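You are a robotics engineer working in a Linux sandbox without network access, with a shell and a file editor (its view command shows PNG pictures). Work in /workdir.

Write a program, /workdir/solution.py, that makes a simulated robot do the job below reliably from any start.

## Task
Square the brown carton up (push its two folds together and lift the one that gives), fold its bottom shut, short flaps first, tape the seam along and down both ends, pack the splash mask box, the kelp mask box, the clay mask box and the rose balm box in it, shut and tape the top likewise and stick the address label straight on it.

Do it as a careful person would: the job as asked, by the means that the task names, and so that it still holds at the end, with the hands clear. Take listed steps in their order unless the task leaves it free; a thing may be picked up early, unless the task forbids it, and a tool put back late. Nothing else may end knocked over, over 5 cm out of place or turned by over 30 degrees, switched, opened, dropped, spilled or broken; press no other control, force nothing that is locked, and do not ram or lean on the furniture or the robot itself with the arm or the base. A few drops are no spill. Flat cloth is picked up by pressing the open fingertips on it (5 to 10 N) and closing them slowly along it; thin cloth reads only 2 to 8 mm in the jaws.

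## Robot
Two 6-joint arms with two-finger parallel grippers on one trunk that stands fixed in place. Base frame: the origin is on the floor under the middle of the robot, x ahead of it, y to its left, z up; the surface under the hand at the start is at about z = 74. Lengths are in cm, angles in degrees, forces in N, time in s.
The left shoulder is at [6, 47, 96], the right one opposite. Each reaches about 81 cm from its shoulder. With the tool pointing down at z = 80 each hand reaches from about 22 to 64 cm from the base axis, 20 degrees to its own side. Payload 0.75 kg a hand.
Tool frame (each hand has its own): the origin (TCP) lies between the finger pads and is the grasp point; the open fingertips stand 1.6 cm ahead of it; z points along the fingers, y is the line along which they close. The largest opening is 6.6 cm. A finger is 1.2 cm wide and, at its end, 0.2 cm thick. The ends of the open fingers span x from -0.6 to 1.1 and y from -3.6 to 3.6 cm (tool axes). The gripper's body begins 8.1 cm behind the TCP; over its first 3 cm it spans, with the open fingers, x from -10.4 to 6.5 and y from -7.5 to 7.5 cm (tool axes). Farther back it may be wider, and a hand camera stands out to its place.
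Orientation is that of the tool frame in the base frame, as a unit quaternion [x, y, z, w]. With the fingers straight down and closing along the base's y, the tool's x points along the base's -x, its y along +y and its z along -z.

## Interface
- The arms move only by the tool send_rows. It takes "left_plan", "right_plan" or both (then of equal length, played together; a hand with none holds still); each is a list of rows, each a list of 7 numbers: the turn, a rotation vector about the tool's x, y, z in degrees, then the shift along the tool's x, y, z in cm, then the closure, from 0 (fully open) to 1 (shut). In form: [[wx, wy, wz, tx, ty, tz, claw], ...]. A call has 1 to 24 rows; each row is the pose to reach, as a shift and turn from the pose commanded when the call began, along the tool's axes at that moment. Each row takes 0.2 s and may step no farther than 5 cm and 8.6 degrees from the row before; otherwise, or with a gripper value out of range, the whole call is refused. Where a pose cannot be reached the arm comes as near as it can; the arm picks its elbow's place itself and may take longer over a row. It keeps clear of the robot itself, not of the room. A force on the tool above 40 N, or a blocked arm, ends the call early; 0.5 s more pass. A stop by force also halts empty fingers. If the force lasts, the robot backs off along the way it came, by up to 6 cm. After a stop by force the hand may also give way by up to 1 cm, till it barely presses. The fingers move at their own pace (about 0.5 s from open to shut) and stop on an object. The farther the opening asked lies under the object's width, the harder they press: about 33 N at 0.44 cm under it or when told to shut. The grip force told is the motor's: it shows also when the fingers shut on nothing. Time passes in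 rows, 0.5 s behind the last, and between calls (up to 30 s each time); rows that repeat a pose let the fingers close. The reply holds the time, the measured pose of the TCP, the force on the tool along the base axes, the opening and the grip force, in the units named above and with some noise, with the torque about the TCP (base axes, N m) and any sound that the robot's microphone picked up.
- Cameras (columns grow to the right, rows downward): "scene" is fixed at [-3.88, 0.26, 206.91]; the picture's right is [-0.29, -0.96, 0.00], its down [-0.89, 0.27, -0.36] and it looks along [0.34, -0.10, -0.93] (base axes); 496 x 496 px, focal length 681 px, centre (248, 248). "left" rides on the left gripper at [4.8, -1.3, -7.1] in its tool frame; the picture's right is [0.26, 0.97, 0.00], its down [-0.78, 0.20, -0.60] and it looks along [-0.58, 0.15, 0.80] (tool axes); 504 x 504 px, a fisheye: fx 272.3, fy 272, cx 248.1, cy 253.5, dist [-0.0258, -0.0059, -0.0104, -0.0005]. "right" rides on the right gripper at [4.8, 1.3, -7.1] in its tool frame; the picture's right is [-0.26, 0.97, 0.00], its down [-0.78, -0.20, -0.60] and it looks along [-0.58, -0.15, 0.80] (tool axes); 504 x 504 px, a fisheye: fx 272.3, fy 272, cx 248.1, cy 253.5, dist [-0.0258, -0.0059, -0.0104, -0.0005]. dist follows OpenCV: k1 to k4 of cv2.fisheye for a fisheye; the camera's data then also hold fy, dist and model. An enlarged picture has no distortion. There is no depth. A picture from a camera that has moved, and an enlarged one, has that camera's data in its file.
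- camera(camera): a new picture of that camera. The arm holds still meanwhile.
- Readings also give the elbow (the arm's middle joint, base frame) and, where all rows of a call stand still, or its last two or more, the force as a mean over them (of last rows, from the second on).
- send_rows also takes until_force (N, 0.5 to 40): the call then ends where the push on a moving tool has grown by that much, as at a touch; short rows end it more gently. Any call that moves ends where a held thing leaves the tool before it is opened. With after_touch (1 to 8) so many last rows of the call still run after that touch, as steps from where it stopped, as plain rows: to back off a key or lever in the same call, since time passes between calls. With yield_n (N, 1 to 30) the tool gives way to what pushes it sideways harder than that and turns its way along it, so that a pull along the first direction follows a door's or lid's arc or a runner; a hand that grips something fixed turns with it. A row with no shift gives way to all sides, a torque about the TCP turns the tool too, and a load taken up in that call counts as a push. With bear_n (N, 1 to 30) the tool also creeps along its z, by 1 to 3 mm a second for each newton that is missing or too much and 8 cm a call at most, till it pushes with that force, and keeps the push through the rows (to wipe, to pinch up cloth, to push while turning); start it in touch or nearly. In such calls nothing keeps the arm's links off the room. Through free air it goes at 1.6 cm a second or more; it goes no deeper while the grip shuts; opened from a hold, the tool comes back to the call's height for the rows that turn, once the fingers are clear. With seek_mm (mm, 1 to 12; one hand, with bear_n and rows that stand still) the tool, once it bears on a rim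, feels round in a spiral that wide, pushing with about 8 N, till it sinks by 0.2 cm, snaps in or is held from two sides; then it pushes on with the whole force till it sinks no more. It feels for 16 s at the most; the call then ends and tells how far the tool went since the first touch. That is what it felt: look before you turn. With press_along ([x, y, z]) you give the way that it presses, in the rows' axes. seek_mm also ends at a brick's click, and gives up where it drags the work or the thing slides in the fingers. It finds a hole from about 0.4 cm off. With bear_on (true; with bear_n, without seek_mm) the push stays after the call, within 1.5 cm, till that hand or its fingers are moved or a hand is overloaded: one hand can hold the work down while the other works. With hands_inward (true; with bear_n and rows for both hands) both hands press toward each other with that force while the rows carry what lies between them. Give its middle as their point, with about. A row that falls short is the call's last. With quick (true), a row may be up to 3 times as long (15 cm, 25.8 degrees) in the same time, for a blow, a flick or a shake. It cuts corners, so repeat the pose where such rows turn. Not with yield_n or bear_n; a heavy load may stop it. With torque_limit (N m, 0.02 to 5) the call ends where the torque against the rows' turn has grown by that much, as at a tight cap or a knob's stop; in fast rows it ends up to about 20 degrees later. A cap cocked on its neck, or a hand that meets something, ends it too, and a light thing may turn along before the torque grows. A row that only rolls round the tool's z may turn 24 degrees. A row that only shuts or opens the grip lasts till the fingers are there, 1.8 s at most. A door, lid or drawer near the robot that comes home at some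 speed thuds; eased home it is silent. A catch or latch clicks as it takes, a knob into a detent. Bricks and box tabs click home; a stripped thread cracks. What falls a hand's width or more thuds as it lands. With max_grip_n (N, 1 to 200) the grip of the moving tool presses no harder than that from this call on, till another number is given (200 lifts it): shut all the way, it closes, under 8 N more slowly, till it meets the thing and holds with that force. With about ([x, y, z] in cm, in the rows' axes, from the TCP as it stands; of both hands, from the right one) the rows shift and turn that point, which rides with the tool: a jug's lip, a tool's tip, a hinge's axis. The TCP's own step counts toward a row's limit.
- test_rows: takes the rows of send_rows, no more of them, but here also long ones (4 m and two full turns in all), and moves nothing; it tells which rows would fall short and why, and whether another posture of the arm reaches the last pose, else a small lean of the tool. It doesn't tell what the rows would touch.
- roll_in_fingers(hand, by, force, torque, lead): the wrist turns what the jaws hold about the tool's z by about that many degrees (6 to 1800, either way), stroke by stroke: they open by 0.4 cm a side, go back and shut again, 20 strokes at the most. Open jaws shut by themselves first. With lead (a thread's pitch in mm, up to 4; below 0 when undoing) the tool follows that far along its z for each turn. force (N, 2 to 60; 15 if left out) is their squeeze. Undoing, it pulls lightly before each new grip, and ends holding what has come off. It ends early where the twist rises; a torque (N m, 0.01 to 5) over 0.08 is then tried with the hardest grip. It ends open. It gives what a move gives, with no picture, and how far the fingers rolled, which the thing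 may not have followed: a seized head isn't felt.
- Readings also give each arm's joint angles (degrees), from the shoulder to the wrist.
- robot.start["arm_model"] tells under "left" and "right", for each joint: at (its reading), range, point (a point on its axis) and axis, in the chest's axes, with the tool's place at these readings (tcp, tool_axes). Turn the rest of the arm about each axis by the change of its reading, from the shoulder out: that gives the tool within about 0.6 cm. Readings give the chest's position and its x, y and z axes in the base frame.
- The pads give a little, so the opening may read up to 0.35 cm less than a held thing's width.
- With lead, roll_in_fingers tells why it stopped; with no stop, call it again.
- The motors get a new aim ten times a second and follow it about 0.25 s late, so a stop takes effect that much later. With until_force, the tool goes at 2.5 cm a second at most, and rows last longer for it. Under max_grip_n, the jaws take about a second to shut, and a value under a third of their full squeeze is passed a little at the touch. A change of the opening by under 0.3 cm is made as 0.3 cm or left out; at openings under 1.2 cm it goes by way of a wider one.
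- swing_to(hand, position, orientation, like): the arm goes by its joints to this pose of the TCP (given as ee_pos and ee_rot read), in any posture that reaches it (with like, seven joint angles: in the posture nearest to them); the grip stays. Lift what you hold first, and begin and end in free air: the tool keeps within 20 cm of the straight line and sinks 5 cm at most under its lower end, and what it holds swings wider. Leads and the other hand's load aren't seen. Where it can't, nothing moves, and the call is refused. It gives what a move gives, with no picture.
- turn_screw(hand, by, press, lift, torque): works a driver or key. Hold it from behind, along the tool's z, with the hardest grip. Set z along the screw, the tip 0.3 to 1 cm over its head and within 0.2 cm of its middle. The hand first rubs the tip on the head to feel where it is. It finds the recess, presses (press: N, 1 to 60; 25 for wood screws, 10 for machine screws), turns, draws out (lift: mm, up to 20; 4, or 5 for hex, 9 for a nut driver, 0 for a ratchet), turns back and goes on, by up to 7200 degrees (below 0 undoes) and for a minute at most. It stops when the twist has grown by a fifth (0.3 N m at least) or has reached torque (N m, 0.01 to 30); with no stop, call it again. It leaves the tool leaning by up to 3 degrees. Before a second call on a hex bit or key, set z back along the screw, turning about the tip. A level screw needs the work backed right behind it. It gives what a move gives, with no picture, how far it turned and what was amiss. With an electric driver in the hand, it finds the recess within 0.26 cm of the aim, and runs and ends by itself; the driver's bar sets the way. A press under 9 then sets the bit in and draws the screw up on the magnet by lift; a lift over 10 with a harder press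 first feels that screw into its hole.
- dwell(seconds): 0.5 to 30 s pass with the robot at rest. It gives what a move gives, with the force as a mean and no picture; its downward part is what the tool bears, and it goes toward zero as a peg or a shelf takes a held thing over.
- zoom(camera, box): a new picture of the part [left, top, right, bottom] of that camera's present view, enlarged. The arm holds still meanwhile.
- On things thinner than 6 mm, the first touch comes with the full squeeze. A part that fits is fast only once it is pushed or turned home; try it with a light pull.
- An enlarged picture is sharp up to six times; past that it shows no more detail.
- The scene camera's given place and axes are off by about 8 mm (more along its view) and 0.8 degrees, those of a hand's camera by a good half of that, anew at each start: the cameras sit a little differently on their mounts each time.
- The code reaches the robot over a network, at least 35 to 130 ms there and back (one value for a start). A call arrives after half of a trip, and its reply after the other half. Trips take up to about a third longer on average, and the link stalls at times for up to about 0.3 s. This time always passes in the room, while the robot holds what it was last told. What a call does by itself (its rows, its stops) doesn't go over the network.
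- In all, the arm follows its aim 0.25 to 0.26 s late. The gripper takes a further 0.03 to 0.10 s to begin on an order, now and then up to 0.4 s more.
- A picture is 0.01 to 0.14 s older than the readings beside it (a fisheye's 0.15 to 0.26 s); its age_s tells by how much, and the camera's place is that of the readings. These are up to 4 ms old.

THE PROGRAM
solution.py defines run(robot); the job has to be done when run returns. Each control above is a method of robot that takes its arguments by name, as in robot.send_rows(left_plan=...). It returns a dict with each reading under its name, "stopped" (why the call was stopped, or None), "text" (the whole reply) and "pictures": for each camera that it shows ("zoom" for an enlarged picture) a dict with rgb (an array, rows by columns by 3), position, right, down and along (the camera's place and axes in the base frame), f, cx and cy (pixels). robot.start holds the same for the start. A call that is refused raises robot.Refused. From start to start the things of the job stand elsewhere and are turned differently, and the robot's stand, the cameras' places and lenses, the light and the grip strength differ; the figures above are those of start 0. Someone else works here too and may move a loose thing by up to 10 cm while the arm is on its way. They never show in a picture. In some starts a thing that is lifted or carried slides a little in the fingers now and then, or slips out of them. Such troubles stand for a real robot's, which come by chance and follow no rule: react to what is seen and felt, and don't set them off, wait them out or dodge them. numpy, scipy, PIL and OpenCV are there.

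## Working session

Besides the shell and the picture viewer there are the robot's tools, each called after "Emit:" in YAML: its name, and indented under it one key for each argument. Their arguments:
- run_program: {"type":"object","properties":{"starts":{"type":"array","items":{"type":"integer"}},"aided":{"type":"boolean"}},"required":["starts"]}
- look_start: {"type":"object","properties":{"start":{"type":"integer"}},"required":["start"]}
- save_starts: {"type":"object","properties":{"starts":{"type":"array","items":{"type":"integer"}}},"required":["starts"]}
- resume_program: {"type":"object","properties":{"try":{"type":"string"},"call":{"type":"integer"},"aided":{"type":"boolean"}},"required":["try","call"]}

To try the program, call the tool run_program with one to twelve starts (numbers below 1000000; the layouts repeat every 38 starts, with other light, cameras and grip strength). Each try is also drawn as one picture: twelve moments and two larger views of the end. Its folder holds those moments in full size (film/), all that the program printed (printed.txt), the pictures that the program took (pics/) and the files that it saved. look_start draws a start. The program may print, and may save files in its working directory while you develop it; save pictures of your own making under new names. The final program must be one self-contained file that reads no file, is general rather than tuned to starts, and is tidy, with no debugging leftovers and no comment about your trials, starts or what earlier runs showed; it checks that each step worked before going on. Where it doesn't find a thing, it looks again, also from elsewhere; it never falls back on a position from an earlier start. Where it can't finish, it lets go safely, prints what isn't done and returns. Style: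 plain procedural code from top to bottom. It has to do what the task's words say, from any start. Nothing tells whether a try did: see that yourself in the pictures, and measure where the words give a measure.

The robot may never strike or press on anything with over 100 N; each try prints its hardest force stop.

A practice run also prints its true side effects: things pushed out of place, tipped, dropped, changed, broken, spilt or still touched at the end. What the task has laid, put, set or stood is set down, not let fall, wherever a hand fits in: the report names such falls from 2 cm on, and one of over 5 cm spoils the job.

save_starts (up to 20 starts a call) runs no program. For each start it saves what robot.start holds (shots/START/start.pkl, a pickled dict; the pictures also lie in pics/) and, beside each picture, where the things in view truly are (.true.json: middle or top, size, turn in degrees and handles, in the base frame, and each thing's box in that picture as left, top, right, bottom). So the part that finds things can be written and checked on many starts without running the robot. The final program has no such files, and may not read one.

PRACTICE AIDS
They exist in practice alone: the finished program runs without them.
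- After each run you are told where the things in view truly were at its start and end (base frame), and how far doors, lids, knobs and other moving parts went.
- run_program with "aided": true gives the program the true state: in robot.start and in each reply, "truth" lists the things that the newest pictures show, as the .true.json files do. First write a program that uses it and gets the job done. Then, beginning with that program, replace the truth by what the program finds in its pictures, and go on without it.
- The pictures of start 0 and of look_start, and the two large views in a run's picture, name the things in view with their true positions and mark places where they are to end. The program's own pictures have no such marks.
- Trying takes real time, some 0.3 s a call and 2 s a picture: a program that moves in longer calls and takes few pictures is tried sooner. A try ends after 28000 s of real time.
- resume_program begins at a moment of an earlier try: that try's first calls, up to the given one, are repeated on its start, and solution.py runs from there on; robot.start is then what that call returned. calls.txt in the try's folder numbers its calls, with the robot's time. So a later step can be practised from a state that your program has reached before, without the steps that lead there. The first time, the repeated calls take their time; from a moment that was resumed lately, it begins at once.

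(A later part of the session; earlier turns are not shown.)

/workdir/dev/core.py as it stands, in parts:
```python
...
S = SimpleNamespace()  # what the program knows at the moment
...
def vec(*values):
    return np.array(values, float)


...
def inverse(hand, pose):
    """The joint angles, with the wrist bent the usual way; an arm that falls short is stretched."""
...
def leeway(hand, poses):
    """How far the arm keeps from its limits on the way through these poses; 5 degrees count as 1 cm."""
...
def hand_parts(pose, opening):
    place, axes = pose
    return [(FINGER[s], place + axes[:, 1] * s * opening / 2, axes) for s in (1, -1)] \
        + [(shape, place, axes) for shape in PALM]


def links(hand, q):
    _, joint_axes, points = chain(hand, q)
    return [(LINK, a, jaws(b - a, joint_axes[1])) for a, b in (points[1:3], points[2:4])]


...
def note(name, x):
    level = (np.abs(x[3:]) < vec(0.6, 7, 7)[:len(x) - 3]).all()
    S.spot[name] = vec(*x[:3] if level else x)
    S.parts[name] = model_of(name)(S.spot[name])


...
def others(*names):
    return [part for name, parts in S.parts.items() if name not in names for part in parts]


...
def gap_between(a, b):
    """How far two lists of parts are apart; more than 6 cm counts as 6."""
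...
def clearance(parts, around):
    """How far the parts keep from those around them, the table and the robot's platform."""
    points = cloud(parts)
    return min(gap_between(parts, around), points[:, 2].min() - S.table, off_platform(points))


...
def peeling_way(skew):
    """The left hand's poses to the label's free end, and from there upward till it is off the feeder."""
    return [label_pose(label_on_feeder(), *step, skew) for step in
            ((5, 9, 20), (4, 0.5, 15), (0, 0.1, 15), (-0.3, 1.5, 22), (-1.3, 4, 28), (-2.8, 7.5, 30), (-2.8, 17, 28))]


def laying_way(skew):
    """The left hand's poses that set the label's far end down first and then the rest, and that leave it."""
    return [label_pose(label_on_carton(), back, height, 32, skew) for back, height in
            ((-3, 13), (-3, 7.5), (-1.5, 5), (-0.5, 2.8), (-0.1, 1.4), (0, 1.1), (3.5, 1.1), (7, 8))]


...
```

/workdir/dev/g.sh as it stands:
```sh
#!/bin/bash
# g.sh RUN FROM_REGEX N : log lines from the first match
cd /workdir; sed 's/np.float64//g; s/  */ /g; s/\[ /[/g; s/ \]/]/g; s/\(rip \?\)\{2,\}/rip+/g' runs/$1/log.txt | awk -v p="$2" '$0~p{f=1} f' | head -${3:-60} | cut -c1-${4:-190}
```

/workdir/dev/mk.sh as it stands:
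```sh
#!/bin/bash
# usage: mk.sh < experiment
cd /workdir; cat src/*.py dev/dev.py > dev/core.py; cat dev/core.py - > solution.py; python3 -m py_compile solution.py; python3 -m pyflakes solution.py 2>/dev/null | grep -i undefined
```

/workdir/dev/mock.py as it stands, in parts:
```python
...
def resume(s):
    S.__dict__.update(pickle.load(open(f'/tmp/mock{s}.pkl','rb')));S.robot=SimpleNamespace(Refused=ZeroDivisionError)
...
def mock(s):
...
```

```bash
cd /workdir; cat src/h_over.py; cat dev/mocks.sh; wc dev/mock.py; sed -n 175,305p src/d_things.py
```

```text
# ---------------------------------------------------------------- the carton between both hands

SIDE_WALL, END, TOP = BREADTH / 2 + CARD, LENGTH / 2 + CARD, HINGE[0] + CARD / 2  # from its middle


def across(poses):
    """From the right hand's fingertips to the left one's."""
    left, right = (poses[hand][0] + poses[hand][1] @ TIP for hand in HANDS)
    return left - right


def apart(poses, by, up=0):
    return {hand: shifted(poses[hand], SIDE[hand] * by * unit(across(poses)) + up * Z) for hand in HANDS}


def hug(steps, claw, force):
    """Takes the carton between the fingertips through these pairs of poses, or till it slips.
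    Returns the share of the way that it went."""
    for hand in HANDS:
        grip(hand, claw)
        travel(hand, apart(steps[0], 3, 6)[hand])
    go(apart(steps[0], 2.5))
    go(apart(steps[0], 0.8), step=1)
    move(apart(steps[0], -0.4), step=0.3, hold=1)
    for k, poses in enumerate(steps):
        held = move(apart(poses, -0.4), 1.5, 6, hold=3 * (k in (0, len(steps) - 1)),
                    pushes={hand: -SIDE[hand] * force * unit(across(poses)) for hand in HANDS}) \
            and norm(tip_of('left') - tip_of('right')) > norm(across(poses)) - 2
        if k % 9 == 0 or not held or k == len(steps) - 1: log(k, 'span %.1f' % (norm(tip_of('left') - tip_of('right')) - norm(across(poses))), lag('left'), lag('right')); tell() #dev
        if not held:
            break
    move(apart(S.aim, 0.4), hold=2, pushes={hand: 0 * Z for hand in HANDS})
    move({hand: [apart(S.aim, 2.5, up)[hand] for up in (0, 8)] for hand in HANDS}, step=2)
    return k / (len(steps) - 1)


def on_the_way(start, end):
    """Spots some 4 cm or 20 degrees apart."""
    return np.linspace(start, end, 2 + int(norm((end - start) * vec(1, 1, 0.2)) / 4))


def sliding_way(start, end):
    """Pairs of poses with the shut fingertips on two opposite walls, and the arms' room on them."""
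    frames = [on_table('carton', x) for x in on_the_way(start, end)]
    around, flaps, results = others('carton', *S.packed), model_of('carton')(start)[4:8], []
    for wall in (SIDE_WALL * Y, -END * X):
        best = {}
        for hand, s in SIDE.items():
            inward = -s * unit(wall)
            ways = [[attach(frame, by_tip(s * wall + 2.5 * Z - 0.15 * inward,
                                          jaws(turn(spin * inward) @ (inward - slope * Z), side * inward)))
                     for frame in frames] for slope, spin, side in product((0.85, 1.2), (0, 12, -12, 25, -25, 50, -50), (1, -1))]
            rooms = [min(3, leeway(hand, [shifted(way[0], 8 * Z), *way, shifted(way[-1], 8 * Z)]) - 0.5,
                         *(clearance(hand_parts(shifted(pose, -2 * frames[0][1] @ inward), 0), around) for pose in way),
                         gap_between(hand_parts(way[0], 0), flaps) + 1) for way in ways]
            best[hand] = max(zip(rooms, ways), key=lambda pair: pair[0])
        results.append(([dict(zip(HANDS, pair)) for pair in zip(*(best[hand][1] for hand in HANDS))],
                        min(best[hand][0] for hand in HANDS)))
    return max(results, key=lambda result: result[1])


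def slide_carton(x):
    """Slides the standing carton to x, y and yaw, unless it is there."""
    for tries in range(4):
        start = S.spot['carton']
        if norm((x - start) * vec(1, 1, 0.4)) < 1.5 + 0.5 * tries:
            return
        steps, room = sliding_way(start, x)
        log('slide', x, 'room %.1f' % room, across(steps[0])) #dev
        if room < -0.4 or tries == 3:
            raise Failed('the carton can not be slid to where the arms reach it')
        note('carton', start + (x - start) * hug(steps, 1, 8))
        see_carton()


def side_poses(x, height, roll):
    """The open fingertips on the long walls, with the carton rolled over its end."""
    level, lean = about_z(x[2]), 7 * cos(roll)
    return {hand: by_tip(vec(*x[:2], S.table + height) + s * SIDE_WALL * level[:, 1],
                         level @ about_y(-roll) @ tool(vec(0, -s * cos(lean), -sin(lean)), Z))
            for hand, s in SIDE.items()}


def overturning_way(x):
    low, last = STANCES['on its flaps'] - 1.8, STANCES['upright'] + 1.8
    return [side_poses(x, height, 0) for height in (low, low + 2, low + 7)] \
        + [side_poses(x, 24, roll) for roll in range(0, 181, 15)] \
        + [side_poses(x, height, 180) for height in (18, 12, last + 2, last + 0.7, last - 0.3)]


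def turn_over():
    """Lifts the carton off its flaps, rolls it over and stands it on its bottom."""
    for _ in range(3):
        if S.stance == 'upright':
            return
        slide_carton(S.turning)
        if hug(overturning_way(S.spot['carton']), 0, 10) > 0.45:
            note_carton(S.spot['carton'], 'upright', 180 - S.corner, OPEN)
        see_carton(flaps=range(4) if S.stance == 'upright' else ())
    raise Failed('the carton slips from between the hands')
#!/bin/bash
# usage: mocks.sh [flags] layouts...
cd /workdir; F=(); A=(); B=(); k=0
for a in "$@"; do if [[ $a == -* ]]; then F+=($a); fi; done
L=$(for a in "$@"; do [[ $a == -* ]] || echo $a; done); [ -z "$L" ] && L=$(seq 0 37)
echo $L | tr ' ' '\n' | OMP_NUM_THREADS=1 xargs -P2 -n3 timeout 200 python3 dev/mock.py ${F[@]} 2>&1 | sort -n | sed 's/ shifts / s/; s/ drags / d/; s/ cdrag / c/; s/ slides / l/; s/mock\.//'
  97  457 6378 dev/mock.py


def park(*hands):
    for hand in hands:
        travel(hand, forward(hand, AWAY))


# ---------------------------------------------------------------- finding things

ZONES = [vec(48, y, TABLE) for y in (20, -20, -58)]
FOUND = 0.42  # the support that a thing has where it truly is, at the least


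def watching(hand, target, back, height, side=0):
    """A pose from which the hand's camera sees the target, from about its shoulder's side."""
    toward = heading(yaw_of(shoulder(hand) - target) + side)
    return looking(hand, target + back * toward + height * Z, target, toward)


def look_round(middle, radius, sides):
    """Pictures of a part of the table from the scene camera and from the nearer hand."""
    park(*HANDS)
    views, hand = [overview(middle, radius + 6)], 'left' if middle[1] > 0 else 'right'
    for side in sides:
        poses = [watching(hand, middle, back, 42, side) for back in range(12, 40, 3)]
        travel(hand, next((pose for pose in poses if leeway(hand, [pose]) > 1), poses[-1]))
        dwell(0.5)
        views.append(picture(hand))
    park(hand)
    return middle, radius, views


def find(name, zones, shapes, least=FOUND, count=6):
    """Searches zones of the table, each a middle, a radius and pictures, for a thing in one of the shapes."""
    model, around, results = model_of(name), others(name), [(least, None, S.shape[name])]
    views = [view for zone in zones for view in zone[2]]
    for shape, (middle, radius, pictures) in product(shapes, zones):
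        S.shape[name] = shape
        for guess in search(model, middle, radius, shape[2], pictures[:3 if count > 6 else 2], count):
            x, support = fit(model, guess, (0.5, 0.5, 4, 0.7, 7, 7)[:len(guess)], views, around, (1, 0.2))
            points = cloud(model(x))
            inner = points if len(x) == 3 else (points + points.mean(0)) / 2
            if np.mean(gaps(inner, around) < 0.3) < 0.1 and points[:, 2].min() > S.table - 0.8:
                results.append((support, x, shape))
    support, x, S.shape[name] = max(results, key=lambda result: result[0])
    log('find', name, x, '%.2f' % support, 'next', ['%.2f' % r[0] for r in sorted(results[1:], key=lambda r: -r[0]) if x is None or norm(r[1][:2] - x[:2]) > 3][:1], 'cpu %d' % time.process_time()) #dev
    if x is not None:
        note(name, x)
    return x is not None


def fallen(name, tilts, levels):
    """A thing's shapes after a fall: with these pitches and rolls, and its lowest point at these levels."""
    tilts = [(pitch, roll + flip) for pitch, roll in tilts for flip in ((0, 180) if name == 'gun' else (0,))]
    return [(parts, height, [(yaw, level - height - (cloud(parts) @ (about_y(pitch) @ about_x(roll))[2]).min(), pitch, roll)
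                             for yaw, level, (pitch, roll) in product(yaws, levels, tilts)])
            for parts, height, yaws in RESTS[name]]


def seek(name):
    """Looks for a thing near where it was, also on top of others or leaning on them; then all over the
    table from other sides."""
    shapes = fallen(name, [(0, 0)], [0.1]) if name in RESTS else [S.shape[name]]
    if name in S.spot:
        middle = vec(*S.spot[name][:2], S.table)
        zone = look_round(middle, 16, (0, -60, 60))
        if find(name, [zone], shapes, 0.56 if name in RESTS else FOUND):
            return
        tops = {round((cloud([part])[:, 2].max() - S.table) / 1.8) * 1.8
                for part in others(name) if gaps(middle + Z * np.arange(25)[:, None], [part]).min() < 8}
        tilts = [tilt for tilt in product(range(-36, 37, 18), repeat=2) if np.abs(tilt).sum() < 40]
        if name in RESTS and find(name, [(middle, 12, zone[2])], fallen(name, tilts, {0, *tops}), FOUND, 40):
            return
    if not find(name, [look_round(middle, 24, (0, 80, -80)) for middle in ZONES], shapes):
        raise Failed(f'the {name} is not to be seen')


def measure(name, views):
    """Measures a thing anew. False if it isn't in its place."""
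    x, support = fit(model_of(name), S.spot[name], (0.7, 0.7, 4, 0.4, 4, 4)[:len(S.spot[name])], views, others(name))
    if support > FOUND:
        note(name, x)
    return support > FOUND


def confirm(name, views):
    """Measures a thing anew. False if it had gone from its place and had to be sought."""
    if measure(name, views):
        return True
    seek(name)
    if perched(name):
        raise Failed(f'the {name} does not lie flat on the table')
    return False


def glance(target, radius, *hands):
    dwell(0.5)
    return [overview(target, radius)] + [picture(hand) for hand in hands]


def other_things():
    """Hulls round the landmarks that belong to none of the job's things."""
    points = S.landmarks[(np.abs(S.landmarks - vec(60, 0, S.table + 16)) < vec(40, 90, 15.5)).all(1)]
    points = points[gaps(points, others()) > 2]
    group = connected_components(np.linalg.norm(points - points[:, None], axis=2) < 7, False)[1]
    rim = np.array(corners((-1.5, 1.5), (-1.5, 1.5), (1.5,)))
    tops = [(points[group == k][:, None] + rim).reshape(-1, 3) for k in np.flatnonzero(np.bincount(group) > 3)]
    hulls = [np.vstack([top, top * vec(1, 1, 0) + S.table * Z]) for top in tops]
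    return rigid(*(solid(hull[ConvexHull(hull).vertices]) for hull in hulls))


def survey():
    """Finds the job's things, the table's height and near edge, and what else stands about."""
    views = calibrate()
    zones = [look_round(middle, 24, (-50, 50)) for middle in ZONES]
    for name in SHAPES:
        if not find(name, zones[1:] if name == 'gun' else zones[:2], [SHAPES[name]]):
            seek(name)
    fresh = [view for zone in zones for view in zone[2]]
    S.table += np.median([fit(model_of(name), (*S.spot[name][:3], 0), (0.1, 0.1, 0.5, 0.3), views + fresh,
                              others(name))[0][3] for name in SHAPES])
    for name in SHAPES:
        confirm(name, fresh)
    note_carton(S.spot['carton'], 'on its side', 2, OPEN)
    rim = block((0, 0.01), (-65, 10), (-0.01, 0))
    S.near = max((fit(lambda x: [(rim, vec(x[0], 0, S.table), about_z(x[1]))], (x, 0), (0.6, 1),
                      views + fresh, others(), (1, 0.2)) for x in np.arange(20, 37, 1.5)),
                 key=lambda result: result[1])[0][0]
    points = cloud(others())
    S.span = points[:, 1].min(), points[:, 1].max() + 4
    S.parts['others'] = other_things()
```

```bash
cd /workdir; cat dev/mock.py
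```

```text
# kinematic mock: python3 dev/mock.py [-v] layouts...
exec(open('/workdir/dev/off.py').read())
import traceback,io
V='-v' in sys.argv;OUT=[];rng=np.random.default_rng(0)
def log(*a):
    t=' '.join(str(k) for k in a);OUT.append(t)
    if V: print(t,flush=True)
def status(*a):pass
tell=where=save=dwell=status
def truth():return {}
def pose_of(h):return S.aim[h]
def joints(h):return inverse(h,S.aim[h])
def forget(h):S.push[h]=np.zeros(3)
def settle(*a,**k):pass
def width(h):
    if h in S.carrying: return 2.2 if S.carrying[h]=='gun' else size_of(S.carrying[h])[1]
    return max(6.6*(1-S.claw[h]),.3)
def holds(h,s):return True
WARN={}
def warn(kind,val):
    st=[f.name for f in traceback.extract_stack() if f.name not in('warn','send','_travel','move','go','shift','swing','work','<genexpr>','<lambda>')]
    k=(kind,st[-2]+'.'+st[-1]);WARN[k]=min(WARN.get(k,9),val)
def send(paths,claws=None,pushes=None,**o):
    S.claw.update(claws or {});st=[f.name for f in traceback.extract_stack()];n=max(map(len,paths.values()));S.reply['t']+=n*.2+.7
    for h,path in paths.items():
        q=np.array([inverse(h,p) for p in [S.aim[h]]+path])
        lw=min((q-LIMITS[:,0]).min()/5,(LIMITS[:,1]-q).min()/5,*(slack(h,p) for p in path))
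        if lw<.3 and 'travel' not in st or lw<-.5: warn('reach '+h[0],lw)
        if np.abs(np.diff(q,axis=0)).max()>60: warn('flip '+h[0],0)
        if 'travel' not in st:
            skip=['carton']*(not any(k in st for k in('pick','set_down','drag_box','take_gun','return_gun')))+S.packed+['feeder']*('peel_label' in st and S.reply['t']<S.__dict__.get('tl',1e9))
            skip+=[S.cur]*any(k in st for k in('pick','set_down','drag_box'))+['gun']*any(k in st for k in('take_gun','return_gun'))
            for k in range(len(path)-1,-1,-3):
                o_=OTHER[h];op=paths[o_][min(k,len(paths[o_])-1)] if o_ in paths else S.aim[o_];me=limb(h,path[k])
                for name,parts in list(S.parts.items())+[('arm',limb(o_,op))]:
                    if name not in skip:
                        g=gap_between(me,parts)
                        if g<0: warn('hit '+h[0]+' '+name[:6],g)
                P=cloud(me);g=off_platform(P)
                if g<0: warn('platform '+h[0],g)
                if P[:,2].min()<S.table-.9 and 'return_gun' not in st: warn('table '+h[0],P[:,2].min()-S.table)
    S.aim.update({h:p[-1] for h,p in paths.items()});S.heard+='rip';return True
def glance(*a):return []
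def overview(*a):return None
def confirm(name,v):S.cur=name;return True
def fit(m,x,*a,**k):return np.array(x,float),.7-1e-6*np.abs(x).sum()
def see_label(frame,views):return None if frame[0][2]<84 else 0
def check_carton():
    for n,p in S.parts.items():
        if n!='carton' and n not in S.packed and gap_between(p,S.parts['carton'])<0.3: warn('carton on '+n[:6],gap_between(p,S.parts['carton']))
def see_carton(flaps=(),changes=()):
    st=[f.name for f in traceback.extract_stack()]
    note('carton',S.spot['carton']+SPIN*('spread_flaps' in st and 'slide_carton' not in st)+NOISE*rng.normal(size=3)*vec(.5,.5,2)*(st[-2]!='put_in'));check_carton();watch();return []
def why(h,pose):
    L=limb(h,pose);P=cloud(L);o=OTHER[h]
    g={n[:4]:gap_between(L,p) for n,p in S.parts.items() if p};g['arm']=gap_between(L,limb(o,S.aim[o])+links(o,joints(o)));g['table']=P[:,2].min()-S.table;g['plat']=off_platform(P)
    return ' '.join('%s %.1f'%k for k in g.items() if k[1]<2.5)
_travel=travel
def travel(h,pose):
    try:_travel(h,pose)
    except Failed as e: raise Failed(f'{e} [from {why(h,S.aim[h])} | to {why(h,pose)} lw {leeway(h,[pose]):.1f} C{S.spot["carton"]}]')
def explain(ways,cartons):
    fixed={n[:4]:p for n,p in S.parts.items() if n!='carton' and n not in BOXES and p};o=[]
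    for i,(h,op,way) in enumerate(ways):
        for k,p in enumerate(way):
            P=hand_parts(p,op);g={n:gap_between(P,q) for n,q in fixed.items()};g['plat']=off_platform(cloud(P))+.5;g['lw']=leeway(h,[p]);o+=[f'{i}{h[0]}{k}:{n}{v:.1f}' for n,v in g.items() if v<1.3]
    if cartons: o+=[f'C:{n}{gap_between(cartons,q):.1f}' for n,q in fixed.items() if gap_between(cartons,q)<1.3]
    return ' '.join(o)
_needs=needs
def needs(ways,cartons):
    global LAST;LAST=ways,cartons;return _needs(ways,cartons)
def resume(s):
    S.__dict__.update(pickle.load(open(f'/tmp/mock{s}.pkl','rb')));S.robot=SimpleNamespace(Refused=ZeroDivisionError)
def topmap(layers,tag=''):
    k=4;xs=np.arange(80,15,-1/k);ys=np.arange(50,-85,-1/k);im=np.full((len(xs),len(ys),3),255,np.uint8)
    G=np.stack(np.meshgrid(xs,ys,S.table+vec(.5,4.5),indexing='ij'),-1)
    im[(xs>S.near)[:,None]&((ys>S.span[0])&(ys<S.span[1]))]=235
    for parts,col in layers+[(p,(150,100,50) if n=='carton' else (0,0,200) if n in BOXES else (0,0,0)) for n,p in S.parts.items()]:
        parts=[p for p in parts if cloud([p])[:,2].min()<S.table+8]
        if parts: m=gaps(G,parts).min(2)<.2;im[m]=(.4*im[m]+.6*vec(*col)).astype(np.uint8)
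    for n in BOXES: cv2.putText(im,n[0],(int((50-S.spot[n][1])*k)-4,int((80-S.spot[n][0])*k)+4),0,.5,(255,255,0),1)
    cv2.putText(im,str(tag),(5,15),0,.5,(0,0,0),1);return im
NOISE=float(next((a[2:] for a in sys.argv if a.startswith('-n')),0))
def mock(s):
    layout(s);WARN.clear();OUT.clear()
    if s in(6,7,20,22,28,31,35):
        y=cloud(S.parts['carton'])[:,1].min();note('gun',vec(S.spot['gun'][0],y-12,12))
    S.robot=SimpleNamespace(Refused=ZeroDivisionError);S.reply={'t':0};S.heard='';S.claw={h:0 for h in HANDS};S.point={h:TIP for h in HANDS};S.carrying={};S.home=None;S.cur=None;S.taped=set();S.nudge=0;S.peeled=False
    S.aim={h:forward(h,AWAY) for h in HANDS};S.push={h:np.zeros(3) for h in HANDS};t0=time.process_time();res='OK'
    for text,step in STEPS[1:]:
        try: step()
        except Failed as e: res=f'FAIL {text}: {e} @'+'.'.join(f.name for f in traceback.extract_tb(e.__traceback__)[-3:]);break
    n=lambda w:sum(t.startswith(w) for t in OUT)
    print(s,res,'shifts',n('shift'),'drags',n('drag '),'cdrag',n('squaring spot'),'slides',n('slide'),'cpu %d'%(time.process_time()-t0),'; '.join(f'{k[0]} {k[1]} {v:.1f}' for k,v in WARN.items()),flush=True)
    open(f'/tmp/mock{s}.txt','w').write('\n'.join(OUT)+'\n');pickle.dump({k:v for k,v in S.__dict__.items() if k!='robot'},open(f'/tmp/mock{s}.pkl','wb'))
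if __name__=='__main__':
    for s in [int(a) for a in sys.argv[1:] if a[0]!='-'] or range(38): mock(s)
```

```bash
cd /workdir; dev/mk.sh </dev/null; cat > /tmp/lab.py <<'E'
import sys; sys.argv=sys.argv[:1]; __name__='x'
exec(open('/workdir/dev/mock.py').read())
def room(skew):
    p=peeling_way(skew)
    return leeway('left',p),leeway('left',p[-1:]+laying_way(skew)),min(clearance(hand_parts(q,2.7)+links('left',inverse('left',q))[1:],others('feeder')) for q in p[:4])
for s in range(38):
    resume(s); x0=S.spot['carton'].copy()
    best=max((0,-10,-20,-30,10),key=lambda k:min(2,*room(k)))
    line=f'{s} F{S.spot["feeder"].round()} near {S.near:.0f} skew {best} {np.round(room(best),1)}'
    if min(room(best))<1.5:
        for dy,yaw in ((-4,-34),(-8,-34),(0,-15),(-4,-15),(-12,-34)):
            note('carton',vec(x0[0],x0[1]+dy,yaw))
            b=max((0,-10,-20,-30,10),key=lambda k:min(2,*room(k)))
            line+=f' | {dy},{yaw}: {b} {min(room(b)):.1f} g{gap_between(S.parts["carton"],others("carton",*S.packed)):.0f}'
        print(line)
E
python3 /tmp/lab.py
```

```text
2 F[ 55.  23. -90.] near 22 skew 10 [5.8 5.8 0.7] | -4,-34: 10 0.7 g6 | -8,-34: 10 0.7 g6 | 0,-15: 10 0.7 g6 | -4,-15: -10 0.2 g6 | -12,-34: -10 0.2 g6
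3 F[ 51.  27. -90.] near 22 skew -10 [2.2 0.5 0.2] | -4,-34: -10 0.2 g6 | -8,-34: -10 0.2 g6 | 0,-15: -10 0.2 g6 | -4,-15: -10 0.2 g6 | -12,-34: -10 0.2 g6
4 F[ 60.   8. -90.] near 27 skew -10 [ 3.9  0.5 -2.2] | -4,-34: -10 1.0 g6 | -8,-34: 0 2.1 g6 | 0,-15: -20 1.7 g6 | -4,-15: -10 2.6 g6 | -12,-34: -10 1.6 g6
6 F[ 58.  11. -89.] near 22 skew -10 [4.1 0.5 0. ] | -4,-34: 0 2.1 g6 | -8,-34: 0 2.4 g6 | 0,-15: -10 2.5 g6 | -4,-15: 0 2.4 g6 | -12,-34: -10 1.6 g6
7 F[ 62.  26. -72.] near 27 skew -10 [4.8 1.9 1.3] | -4,-34: 0 1.2 g6 | -8,-34: 0 2.2 g6 | 0,-15: -10 1.1 g6 | -4,-15: -10 1.8 g6 | -12,-34: 0 2.2 g6
9 F[ 57.   7. -96.] near 27 skew -10 [ 3.2  0.5 -1.4] | -4,-34: -10 1.0 g6 | -8,-34: 0 2.0 g6 | 0,-15: -10 1.0 g6 | -4,-15: 0 2.0 g6 | -12,-34: -10 1.6 g6
10 F[ 59.  12. -80.] near 27 skew 10 [ 2.3  5.8 -2.4] | -4,-34: -10 0.7 g6 | -8,-34: 0 1.6 g6 | 0,-15: -20 1.7 g6 | -4,-15: -10 2.6 g6 | -12,-34: -10 1.6 g6
11 F[ 53.  23. -80.] near 22 skew -10 [ 5.3  0.5 -0.1] | -4,-34: -10 -0.1 g6 | -8,-34: -10 -0.1 g6 | 0,-15: -20 -0.0 g6 | -4,-15: -20 -0.0 g6 | -12,-34: -10 -0.1 g6
14 F[ 52.  29. -99.] near 27 skew 0 [1.9 1.9 0.8] | -4,-34: 0 0.8 g6 | -8,-34: 0 0.8 g6 | 0,-15: 0 0.8 g6 | -4,-15: 0 0.8 g6 | -12,-34: 0 -0.3 g6
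16 F[ 58.  16. -80.] near 22 skew -10 [5.1 0.5 1.6] | -4,-34: 0 2.4 g6 | -8,-34: 0 2.7 g6 | 0,-15: 0 2.3 g6 | -4,-15: 0 2.7 g6 | -12,-34: -10 1.6 g6
17 F[ 55.  23. -90.] near 22 skew 10 [5.8 5.8 0.7] | -4,-34: 10 0.7 g6 | -8,-34: 10 0.7 g6 | 0,-15: 10 0.7 g6 | -4,-15: -10 0.2 g6 | -12,-34: -10 0.2 g5
18 F[ 60.  14. -79.] near 22 skew -10 [ 4.3  0.5 -0.9] | -4,-34: -10 1.0 g6 | -8,-34: 0 2.7 g6 | 0,-15: -20 2.3 g6 | -4,-15: 0 2.7 g6 | -12,-34: -10 1.6 g6
19 F[ 51.  25. -96.] near 22 skew -10 [1.2 0.5 0.3] | -4,-34: -10 0.3 g6 | -8,-34: -10 0.3 g6 | 0,-15: -10 0.3 g6 | -4,-15: -10 0.3 g6 | -12,-34: -10 0.3 g5
21 F[ 65.  13. -90.] near 32 skew 0 [3.7 2.8 0.7] | -4,-34: 0 2.7 g6 | -8,-34: 0 2.5 g6 | 0,-15: 0 2.7 g6 | -4,-15: 0 2.4 g6 | -12,-34: -10 0.7 g6
22 F[ 60.  13. -90.] near 27 skew -10 [3.3 0.5 2. ] | -4,-34: 0 2.7 g6 | -8,-34: 0 2.7 g6 | 0,-15: 0 2.4 g6 | -4,-15: 0 2.7 g6 | -12,-34: -10 1.6 g6
28 F[ 56.  20. -91.] near 27 skew 10 [5.5 5.8 0.9] | -4,-34: 10 0.9 g6 | -8,-34: 10 0.9 g6 | 0,-15: 10 0.9 g6 | -4,-15: -10 0.8 g6 | -12,-34: -10 0.8 g6
29 F[  64.    3. -103.] near 22 skew -10 [ 1.   0.5 -0.2] | -4,-34: -10 1.0 g6 | -8,-34: 0 2.7 g6 | 0,-15: -10 1.0 g5 | -4,-15: 0 2.7 g6 | -12,-34: -10 1.0 g6
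31 F[ 55.  26. -81.] near 22 skew 10 [5.7 5.8 1.1] | -4,-34: 10 1.1 g6 | -8,-34: 10 1.0 g6 | 0,-15: 10 1.1 g6 | -4,-15: -20 0.2 g6 | -12,-34: -10 0.1 g6
34 F[ 54.  15. -93.] near 22 skew -10 [ 3.4  0.5 -0.2] | -4,-34: -10 -0.2 g6 | -8,-34: -10 -0.2 g6 | 0,-15: -20 -0.2 g6 | -4,-15: -20 -0.2 g6 | -12,-34: -10 -0.2 g6
35 F[ 59.  13. -83.] near 22 skew -10 [ 4.6  0.5 -0.9] | -4,-34: -10 1.0 g6 | -8,-34: 0 2.7 g6 | 0,-15: -20 2.3 g6 | -4,-15: 0 2.7 g6 | -12,-34: -10 1.6 g6
36 F[ 60.   8. -90.] near 27 skew -10 [ 3.9  0.5 -2.2] | -4,-34: -10 1.0 g6 | -8,-34: 0 2.1 g6 | 0,-15: -20 1.7 g6 | -4,-15: -10 2.6 g6 | -12,-34: -10 1.6 g6
37 F[  60.    9. -101.] near 32 skew 0 [3.7 2.8 0.3] | -4,-34: 0 2.7 g6 | -8,-34: 0 2.5 g6 | 0,-15: 0 2.7 g6 | -4,-15: 0 2.4 g6 | -12,-34: -10 0.7 g6
```

```bash
cd /workdir; grep -h "^label" runs/1[01]*/log.txt runs/09*/log.txt 2>/dev/null | awk '{printf "%s ", $NF}'; echo; dev/g.sh 110_start4 "== 9" 40 200 | tail -24;  dev/g.sh 110_start10 "== 9" 40 200 | tail -8
```

```text
0.74 0.80 0.80 0.80 0.39 0.75 0.25 0.79 0.40 0.76 0.78 0.78 0.41 0.72 0.78 0.78 0.78 0.78 0.40 0.51 
skew 0 -2.2
confirm 1766.5 feeder True [60.18 7.37 -90.83] d [0.01 0. -0.] 0.61
 ! 1770.3 {'stopped': 'stopped in row 1 (left hand): the force on the tool passed its limit at 41 N (the readings are from after the stop); the commanded pose is now the measured o
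 ! 1773.6 {'stopped': 'stopped in row 1 (left hand): the force on the tool passed its limit at 45 N (the readings are from after the stop); the commanded pose is now the measured o
label [-0.02 -0.02 0.37] 0.78
see 1794.2 [44.08 -11.53 -37.11] corner 90.2 [90. 90. 90. 90.] 0.45
 true 1794.2 C[39.8, -17.4, 79.7]y143t90 ftf=90 ktf=90 kw=90 ltf=90 lw=90 rtf=90 rw=90
label [-1.48 -0.17 -2.91] 0.40
TROUBLE the label is not straight on the carton 1794.2
 t1794.2 l tip[27.78 10.16 98.45] lag[0.25 -0.21 -0.23] r[-0.1 0.6 0.2] push[0. 0. 0.] F[0.2 -1.8 0.5] w6.55 q[59. 6. 95. 1. 67. -15.] 
 t1794.2 r tip[24.15 -28.1 98.03] lag[-0.14 0.38 0.2] r[-1. -0.9 -0.] push[0. 0. 0.] F[-0.1 0.8 1.2] w6.59 q[47. -25. 128. -1. 66. -14.] 
see 1830.5 [44.12 -11.47 -36.97] corner 90.5 [38. 59. 79. 92.] 0.43
 true 1830.5 C[39.8, -17.4, 79.7]y143t90 ftf=90 ktf=90 kw=90 ltf=90 lw=90 rtf=90 rw=90
skew -10 -2.2
confirm 1853.8 feeder True [60.16 7.37 -90.68] d [-0.02 0. 0.15] 0.61
label [2.4 -1.91 0.09] 0.51
skew -10 -2.3
find feeder None 0.42 next ['0.37'] cpu 189
find feeder None 0.42 next ['0.39'] cpu 199
TROUBLE the feeder is not to be seen 1965.5
 t1965.5 l tip[32.73 56.76 106.95] lag[0.26 0.06 0.57] r[-1.9 -0.6 0.2] push[0. 0. 0.] F[0.6 -1. 0.6] w2.59 q[-22. -20. 107. 2. 84. -1.] 
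 t1965.5 r tip[33.18 -56.51 107.06] lag[-0.19 -0.31 0.47] r[1.4 0.5 0.1] push[0. 0. 0.] F[2.3 -0.1 0.9] w6.59 q[-20. -19. 105. 1. 85. -0.] 
see 1995.5 [46.02 -12.41 -41.28] corner 90.5 [36. 20. 80. 89.] 0.43
 true 1995.5 C[41.3, -18.0, 79.7]y139t90 ftf=90 ktf=90 kw=90 ltf=90 lw=90 rtf=90 rw=90
 ! 2131.4 {'stopped': 'stopped in row 1 (left hand): the force on the tool passed its limit at 50 N (the readings are from after the stop); the commanded pose is now the measured o
label [0. 0.03 -0.02] 0.80
skew -10 -2.4
confirm 2151.7 feeder True [59.1 11.16 -79.98] d [0. 0. -0.01] 0.63
label [2.41 1.92 -0.13] 0.39
see 2225.5 [44.21 -10.8 -47.2] corner 90.2 [90. 90. 90. 90.] 0.46
 true 2225.5 C[38.3, -15.7, 79.7]y133t90 ftf=90 ktf=90 kw=90 ltf=90 lw=90 rtf=90 rw=90
label [-3.07 0.14 -3.5] 0.75
```

```bash
cd /workdir; cat src/f_carton.py
```

```text
# ---------------------------------------------------------------- watching the carton

def carton_frame():
    return on_table('carton', S.spot['carton'])


def watch():
    """Pictures of the carton from the scene camera and from both hands."""
    middle = cloud(S.parts['carton']).mean(0)
    for hand in HANDS:
        travel(hand, watching(hand, middle, 30, 26))
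        grip(hand, 0)
    return glance(middle, 24, *HANDS)


def carton_model(x):
    """The carton's parts, given its x, y, yaw and corner and the angles of its upper flaps."""
    return placed(carton_shape(S.stance, x[3], x[4:]), *on_table('carton', x[:3]))


def fit_carton(x, flaps, views):
    """Fits the carton's body, then each of these upper flaps from all angles, then the whole."""
    x, around = np.array(x), others('carton')
    firm = [i for i in range(12) if i - 4 not in flaps]
    x[:4] = fit(lambda y: [carton_model(np.r_[y, x[4:]])[i] for i in firm], x[:4], (1.2, 1.2, 4, 3), views, around)[0]
    body = [carton_model(x)[i] for i in firm]
    for k in flaps:
        tries = [fit(lambda y: carton_model(np.r_[x[:4], [y[0]] * 4])[4 + k:5 + k], [angle], [5], views, body, (1, 0.3))
                 for angle in [x[4 + k], *range(-60, 110, 12)]]
        x[4 + k] = max(tries, key=lambda t: t[1] - abs(t[0][0] - x[4 + k]) / 600)[0][0]
    return fit(carton_model, x, (0.3, 0.3, 1, 1) + (1.5 if flaps else 0.01,) * 4, views, around, (1, 0.3))


def see_carton(flaps=(), changes=(0, -12, 12)):
    """Measures the carton's place and corner and the angles of these upper flaps. If it isn't as
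    expected it is sought nearby, with its corner changed by so much."""
    for _ in range(2):
        views, expected = watch(), np.r_[S.spot['carton'], S.corner, S.upper]
        results = [fit_carton(expected, flaps, views)]
        for corner in S.corner + vec(*changes):
            if max(support for _, support in results) < 0.47:
                guesses = search(lambda y: carton_model(np.r_[y, corner, S.upper]), expected, 12,
                                 S.shape['carton'][2], views, 2)
                results += [fit_carton(np.r_[guess, corner, S.upper], flaps, views) for guess in guesses]
        x, support = max(results, key=lambda result: result[1])
        S.last_fit = x, support #dev
        if support > 0.34:
            note_carton(x, S.stance, x[3], x[4:])
            return views
    raise Failed('the carton does not look as it should')


def find_stance(*options):
    """Finds out in which of these stances, each near a spot, the carton has come to rest."""
    views, results = watch(), []
    for spot, stance in options:
        note_carton(spot, stance, 90, OPEN)
        results += [(*fit_carton(np.r_[guess, 90, OPEN], (), views), stance)
                    for guess in search(model_of('carton'), spot, 16, S.shape['carton'][2], views, 3)]
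    x, _, stance = max(results, key=lambda result: result[1])
    log('stance', [(r[2], '%.2f' % r[1]) for r in results], x) #dev
    note_carton(x, stance, x[3], OPEN)


# ---------------------------------------------------------------- squaring the carton

def dragging_ways(start, end):
    """The open fingertips on the flat carton: one hand to slide it, or both to turn it as well."""
    spots = {'right': 7.5} if abs(end[2] - start[2]) < 1 else {'left': -6, 'right': 21}
    frames = [standing(start + (end - start) * share, 'on its side') for share in np.linspace(0, 1, 4)]
    return {hand: [leaning(hand, place + axes @ vec(along, 0, 0.9), tool(-Z, -axes[:, 1]), 2, 10)
                   for place, axes in frames] for hand, along in spots.items()}


def drag_carton(x):
    """Slides the flat carton over the table under the fingertips."""
    seen = S.spot['carton']
    ways = dragging_ways(seen, x)
    park(*(set(HANDS) - set(ways)))
    for hand, way in ways.items():
        grip(hand, 0)
        travel(hand, shifted(way[0], 9 * Z))
    if not confirm('carton', glance(carton_frame()[0], 28, *ways)) or norm(S.spot['carton'] - seen) > 2:
        return
    go({hand: shifted(way[0], 1.2 * Z) for hand, way in ways.items()})
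    move({hand: way[0] for hand, way in ways.items()}, step=0.5, hold=2, pushes={hand: -7 * Z for hand in ways})
    for k in (1, 2, 3):
        move({hand: way[k] for hand, way in ways.items()}, step=1.2, angle=3, hold=2 * (k == 3),
             pushes={hand: -7 * Z + 3 * unit(way[3][0] - way[0][0]) for hand, way in ways.items()})
    for hand in ways: status(hand, 'dragged') #dev
    note('carton', x)
    ease(*ways)
    move({hand: shifted(S.aim[hand], 9 * Z) for hand in ways})
    see_carton(changes=(0,))


def fold_pose(frame, hand, corner, out=0.0, up=0.0):
    """A fingertip against the hand's fold of the carton, which stands open by that corner."""
    s = SIDE[hand]
    if hand == 'left':
        pitch, lift, fold = np.interp(corner, (35, 60), (72, 44)), 0.05, -LENGTH / 2 * X
    else:
        pitch, lift = np.interp(corner, (14, 45), (70, 64)), np.interp(corner, (14, 45), (0.48, 0.4))
        fold = LENGTH / 2 * X + BREADTH * vec(cos(corner), 0, sin(corner) - sin(2))
    tip = fold - s * (0.95 + out) * X + (0.85 * cos(pitch) + up + lift) * Z
    axes = tool(s * cos(pitch) * X - sin(pitch) * Z, -s * X)
    return leaning(hand, frame[0] + frame[1] @ tip, frame[1] @ axes, 1.5, 12)


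def hardest_squeeze(frame):
    """The push on the folds that winds no joint up by more than 6.2 degrees."""
    return 6.2 / max(np.abs(levers(hand, inverse(hand, fold_pose(frame, hand, 2))) @ frame[1][:, 0] / STIFFNESS).max()
                     for hand in HANDS)


def touch_table(poses):
    """How far over these poses the hands meet the table."""
    go({hand: shifted(pose, 1.2 * Z) for hand, pose in poses.items()})
    move({hand: shifted(pose, -0.4 * Z) for hand, pose in poses.items()}, step=0.3, hold=2,
         pushes={hand: -3 * Z for hand in poses})
    found = {hand: tip_of(hand) - pose[0] - pose[1] @ TIP for hand, pose in poses.items()}
    move({hand: shifted(pose, 1.2 * Z) for hand, pose in poses.items()}, pushes={hand: 0 * Z for hand in poses})
    return {hand: offset[2] for hand, offset in found.items()}


LIFT = (2, 4, 7, 10, 14, 20, 30, 45, 60, 75, 86), (16, 16, 16, 16, 14, 10, 8, 6, 6, 5, 4)  # corners and pushes


def bend_over(frame, out, up):
    """The right fingertip bears on the top corner and takes the walls far past square, so that they
    spring back to square."""
    u = frame[1][:, 0]
    move({'right': fold_pose(frame, 'right', 90, out, up - 0.6)}, step=0.3, hold=2, pushes={'right': -3 * u - 6 * Z})
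    status('right', 'bears'); tell() #dev
    move({'left': [fold_pose(frame, 'left', 86, 3, 1), fold_pose(frame, 'left', 86, 12, 18)]}, pushes={'left': 0 * Z})
    status('right', 'alone'); tell() #dev
    for corner, along, down in ((100, 2.5, 6), (115, 1.5, 5), (134, 0, 4)):
        move({'right': [fold_pose(frame, 'right', a, out, up - 0.5 * (corner < 120)) for a in (corner - 7, corner)]},
             step=0.8, pushes={'right': -along * u - down * Z})
        status('right', corner); tell() #dev
    dwell(20)
    move({'right': [fold_pose(frame, 'right', a, out, up) for a in range(128, 94, -8)]}, step=0.8,
         pushes={'right': -2 * Z})
    shift('right', 3 * Z, step=0.5, pushes={'right': 0 * Z})


def lift_fold():
    """Pushes the carton's two folds together and lifts the right one till the walls stand square."""
    for hand in HANDS:
        grip(hand, 1)
        travel(hand, fold_pose(carton_frame(), hand, 2, 2, 9))
    seen, first = S.spot['carton'], S.corner if S.corner > 6 else 2
    if not confirm('carton', glance(carton_frame()[0], 28, *HANDS)) or norm(S.spot['carton'] - seen) > 2:
        return
    frame = carton_frame()
    u, most = frame[1][:, 0], hardest_squeeze(frame)
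    level = touch_table({'left': fold_pose(frame, 'left', 2, 1.5, -0.05),
                         'right': fold_pose(frame, 'right', 2, 1.5, -0.48)})
    level['right'] += S.nudge
    go({hand: fold_pose(frame, hand, first, 1.2, level[hand]) for hand in HANDS}, step=0.4)
    move({hand: fold_pose(frame, hand, first, -1, level[hand]) for hand in HANDS}, step=0.3, hold=1,
         pushes={'left': -2.5 * Z})
    out = {hand: -1 + SIDE[hand] * lag(hand) @ u if first == 2 else -0.5 for hand in HANDS}
    log('level', vec(*level.values()), 'out', vec(*out.values()), 'most %.1f' % most) #dev
    corners, spans = [first] + [corner for corner in LIFT[0] if corner > first], []
    for corner in corners:
        goals = {hand: fold_pose(frame, hand, corner, out[hand], level[hand]) for hand in HANDS}
        push = min(most, np.interp(corner, *LIFT)) * unit(goals['left'][0] - goals['right'][0])
        moved = move(goals, step=0.5 if corner < 20 else 1, angle=4, hold=3 * (corner == first),
                     pushes={'left': -(push @ u) * u - 5 * Z, 'right': push})
        spans.append((lag('left') - lag('right')) @ u)
        tilts = moved and spans[-1] - spans[0] > (1.1 if corner < 50 else 2.5)
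        if tilts or not moved or max(norm(lag(hand)) for hand in HANDS) > 2.5:
            log('lift fails', corner, 'tilts', tilts, vec(*spans), S.nudge); status('left'); status('right'); tell() #dev
            S.nudge = np.clip(S.nudge + (0.14 if tilts else -0.1), -0.3, 0.35)
            if tilts:
                move({'right': [fold_pose(frame, 'right', back, out['right'], level['right'])
                                for back in corners[len(spans) - 2::-1]]}, step=1)
            move({hand: shifted(pose_of(hand), Z - 3 * SIDE[hand] * u) for hand in HANDS}, step=0.8,
                 pushes={hand: 0 * Z for hand in HANDS})
            shift('left', 8 * Z)
            break
    else:
        log('lifted', vec(*spans)); status('left'); status('right'); tell() #dev
        bend_over(frame, out['right'], level['right'] - S.nudge)
    shift('right', 8 * Z)
    note_carton(S.spot['carton'], 'on its side', 90, OPEN)
    see_carton(changes=(0, -88, -12, 12, -24, -36, -48, -60, -72))


# ---------------------------------------------------------------- standing it on its flaps

def standing_way(start, corner, end):
    """The left hand's poses that take the carton from its side onto its flaps, and the carton's.
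    The fingers lie on the flap at the slant that leaves the most room."""
    first = attach(start, (BREADTH / 2 * vec(cos(corner), 0, sin(corner)) + CARD * Z, np.column_stack([X, Z, -Y])))
    parts = carton_parts(corner, OPEN, OPEN)
    points, frames, ways = cloud(parts), [first], []
    for place, axes in [first] + between(first, end, 8):
        frames.append((vec(*place[:2], S.table + 3 - (points @ axes[2]).min()), axes))
    for slant in (42, 35, 50, 25, 60):
        hold = attach((parts[6][1], parts[6][2] * vec(-1, -1, 1)), by_tip(vec(-1.8, 0, 3.8), jaws(about_y(-slant) @ -Z, Y)))
        way = [attach(frame, hold) for frame in frames + [end]]
        place, axes = way[0]
        before = place - 2.5 * axes[:, 2] - 3.5 * start[1][:, 1], turn(15 * np.cross(Z, axes[:, 2])) @ axes
        ways.append([shifted(before, 9 * Z), before, *way, shifted(way[-1], 3 * Z - 7 * way[-1][1][:, 2])])
    return max(ways, key=lambda way: min(2.5, needs([('left', 4.6, way)], [])[0])), frames


def stand_carton(x):
    """Turns the carton from its side onto its top flaps by the upper one of its bottom flaps."""
    for _ in range(5):
        way, start = standing_way(carton_frame(), S.corner, standing(x, 'on its flaps'))[0], S.spot['carton']
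        park('right')
        grip('left', 0.3)
        travel('left', way[0])
        go({'left': way[1]})
        go({'left': way[2]}, step=2)
        grip('left', 1)
        status('left', 'pinched') #dev
        if not 0.08 < width('left') < 0.9:
            grip('left', 0.3)
            move({'left': way[1::-1]})
            see_carton()
            continue
        held = move({'left': way[3:-2]}, step=2, angle=5)
        if held:
            settle('left')
            held = width('left') > 0.08 and move({'left': shifted(way[-2], -0.2 * Z)}, step=0.8) and width('left') > 0.08
        status('left', 'down'); tell() #dev
        grip('left', 0.3)
        shift('left', (3 if held else 12) * Z - 7 * S.aim['left'][1][:, 2])
        note_carton(x, 'on its flaps', S.corner, OPEN)
        if not held:
            print('Trouble: the carton slipped out of the fingers.')
            find_stance((start, 'on its side'), (x, 'on its flaps'))
        if S.stance == 'on its flaps':
            see_carton(flaps=range(4))
            return
    raise Failed('the carton could not be stood on its flaps')
```

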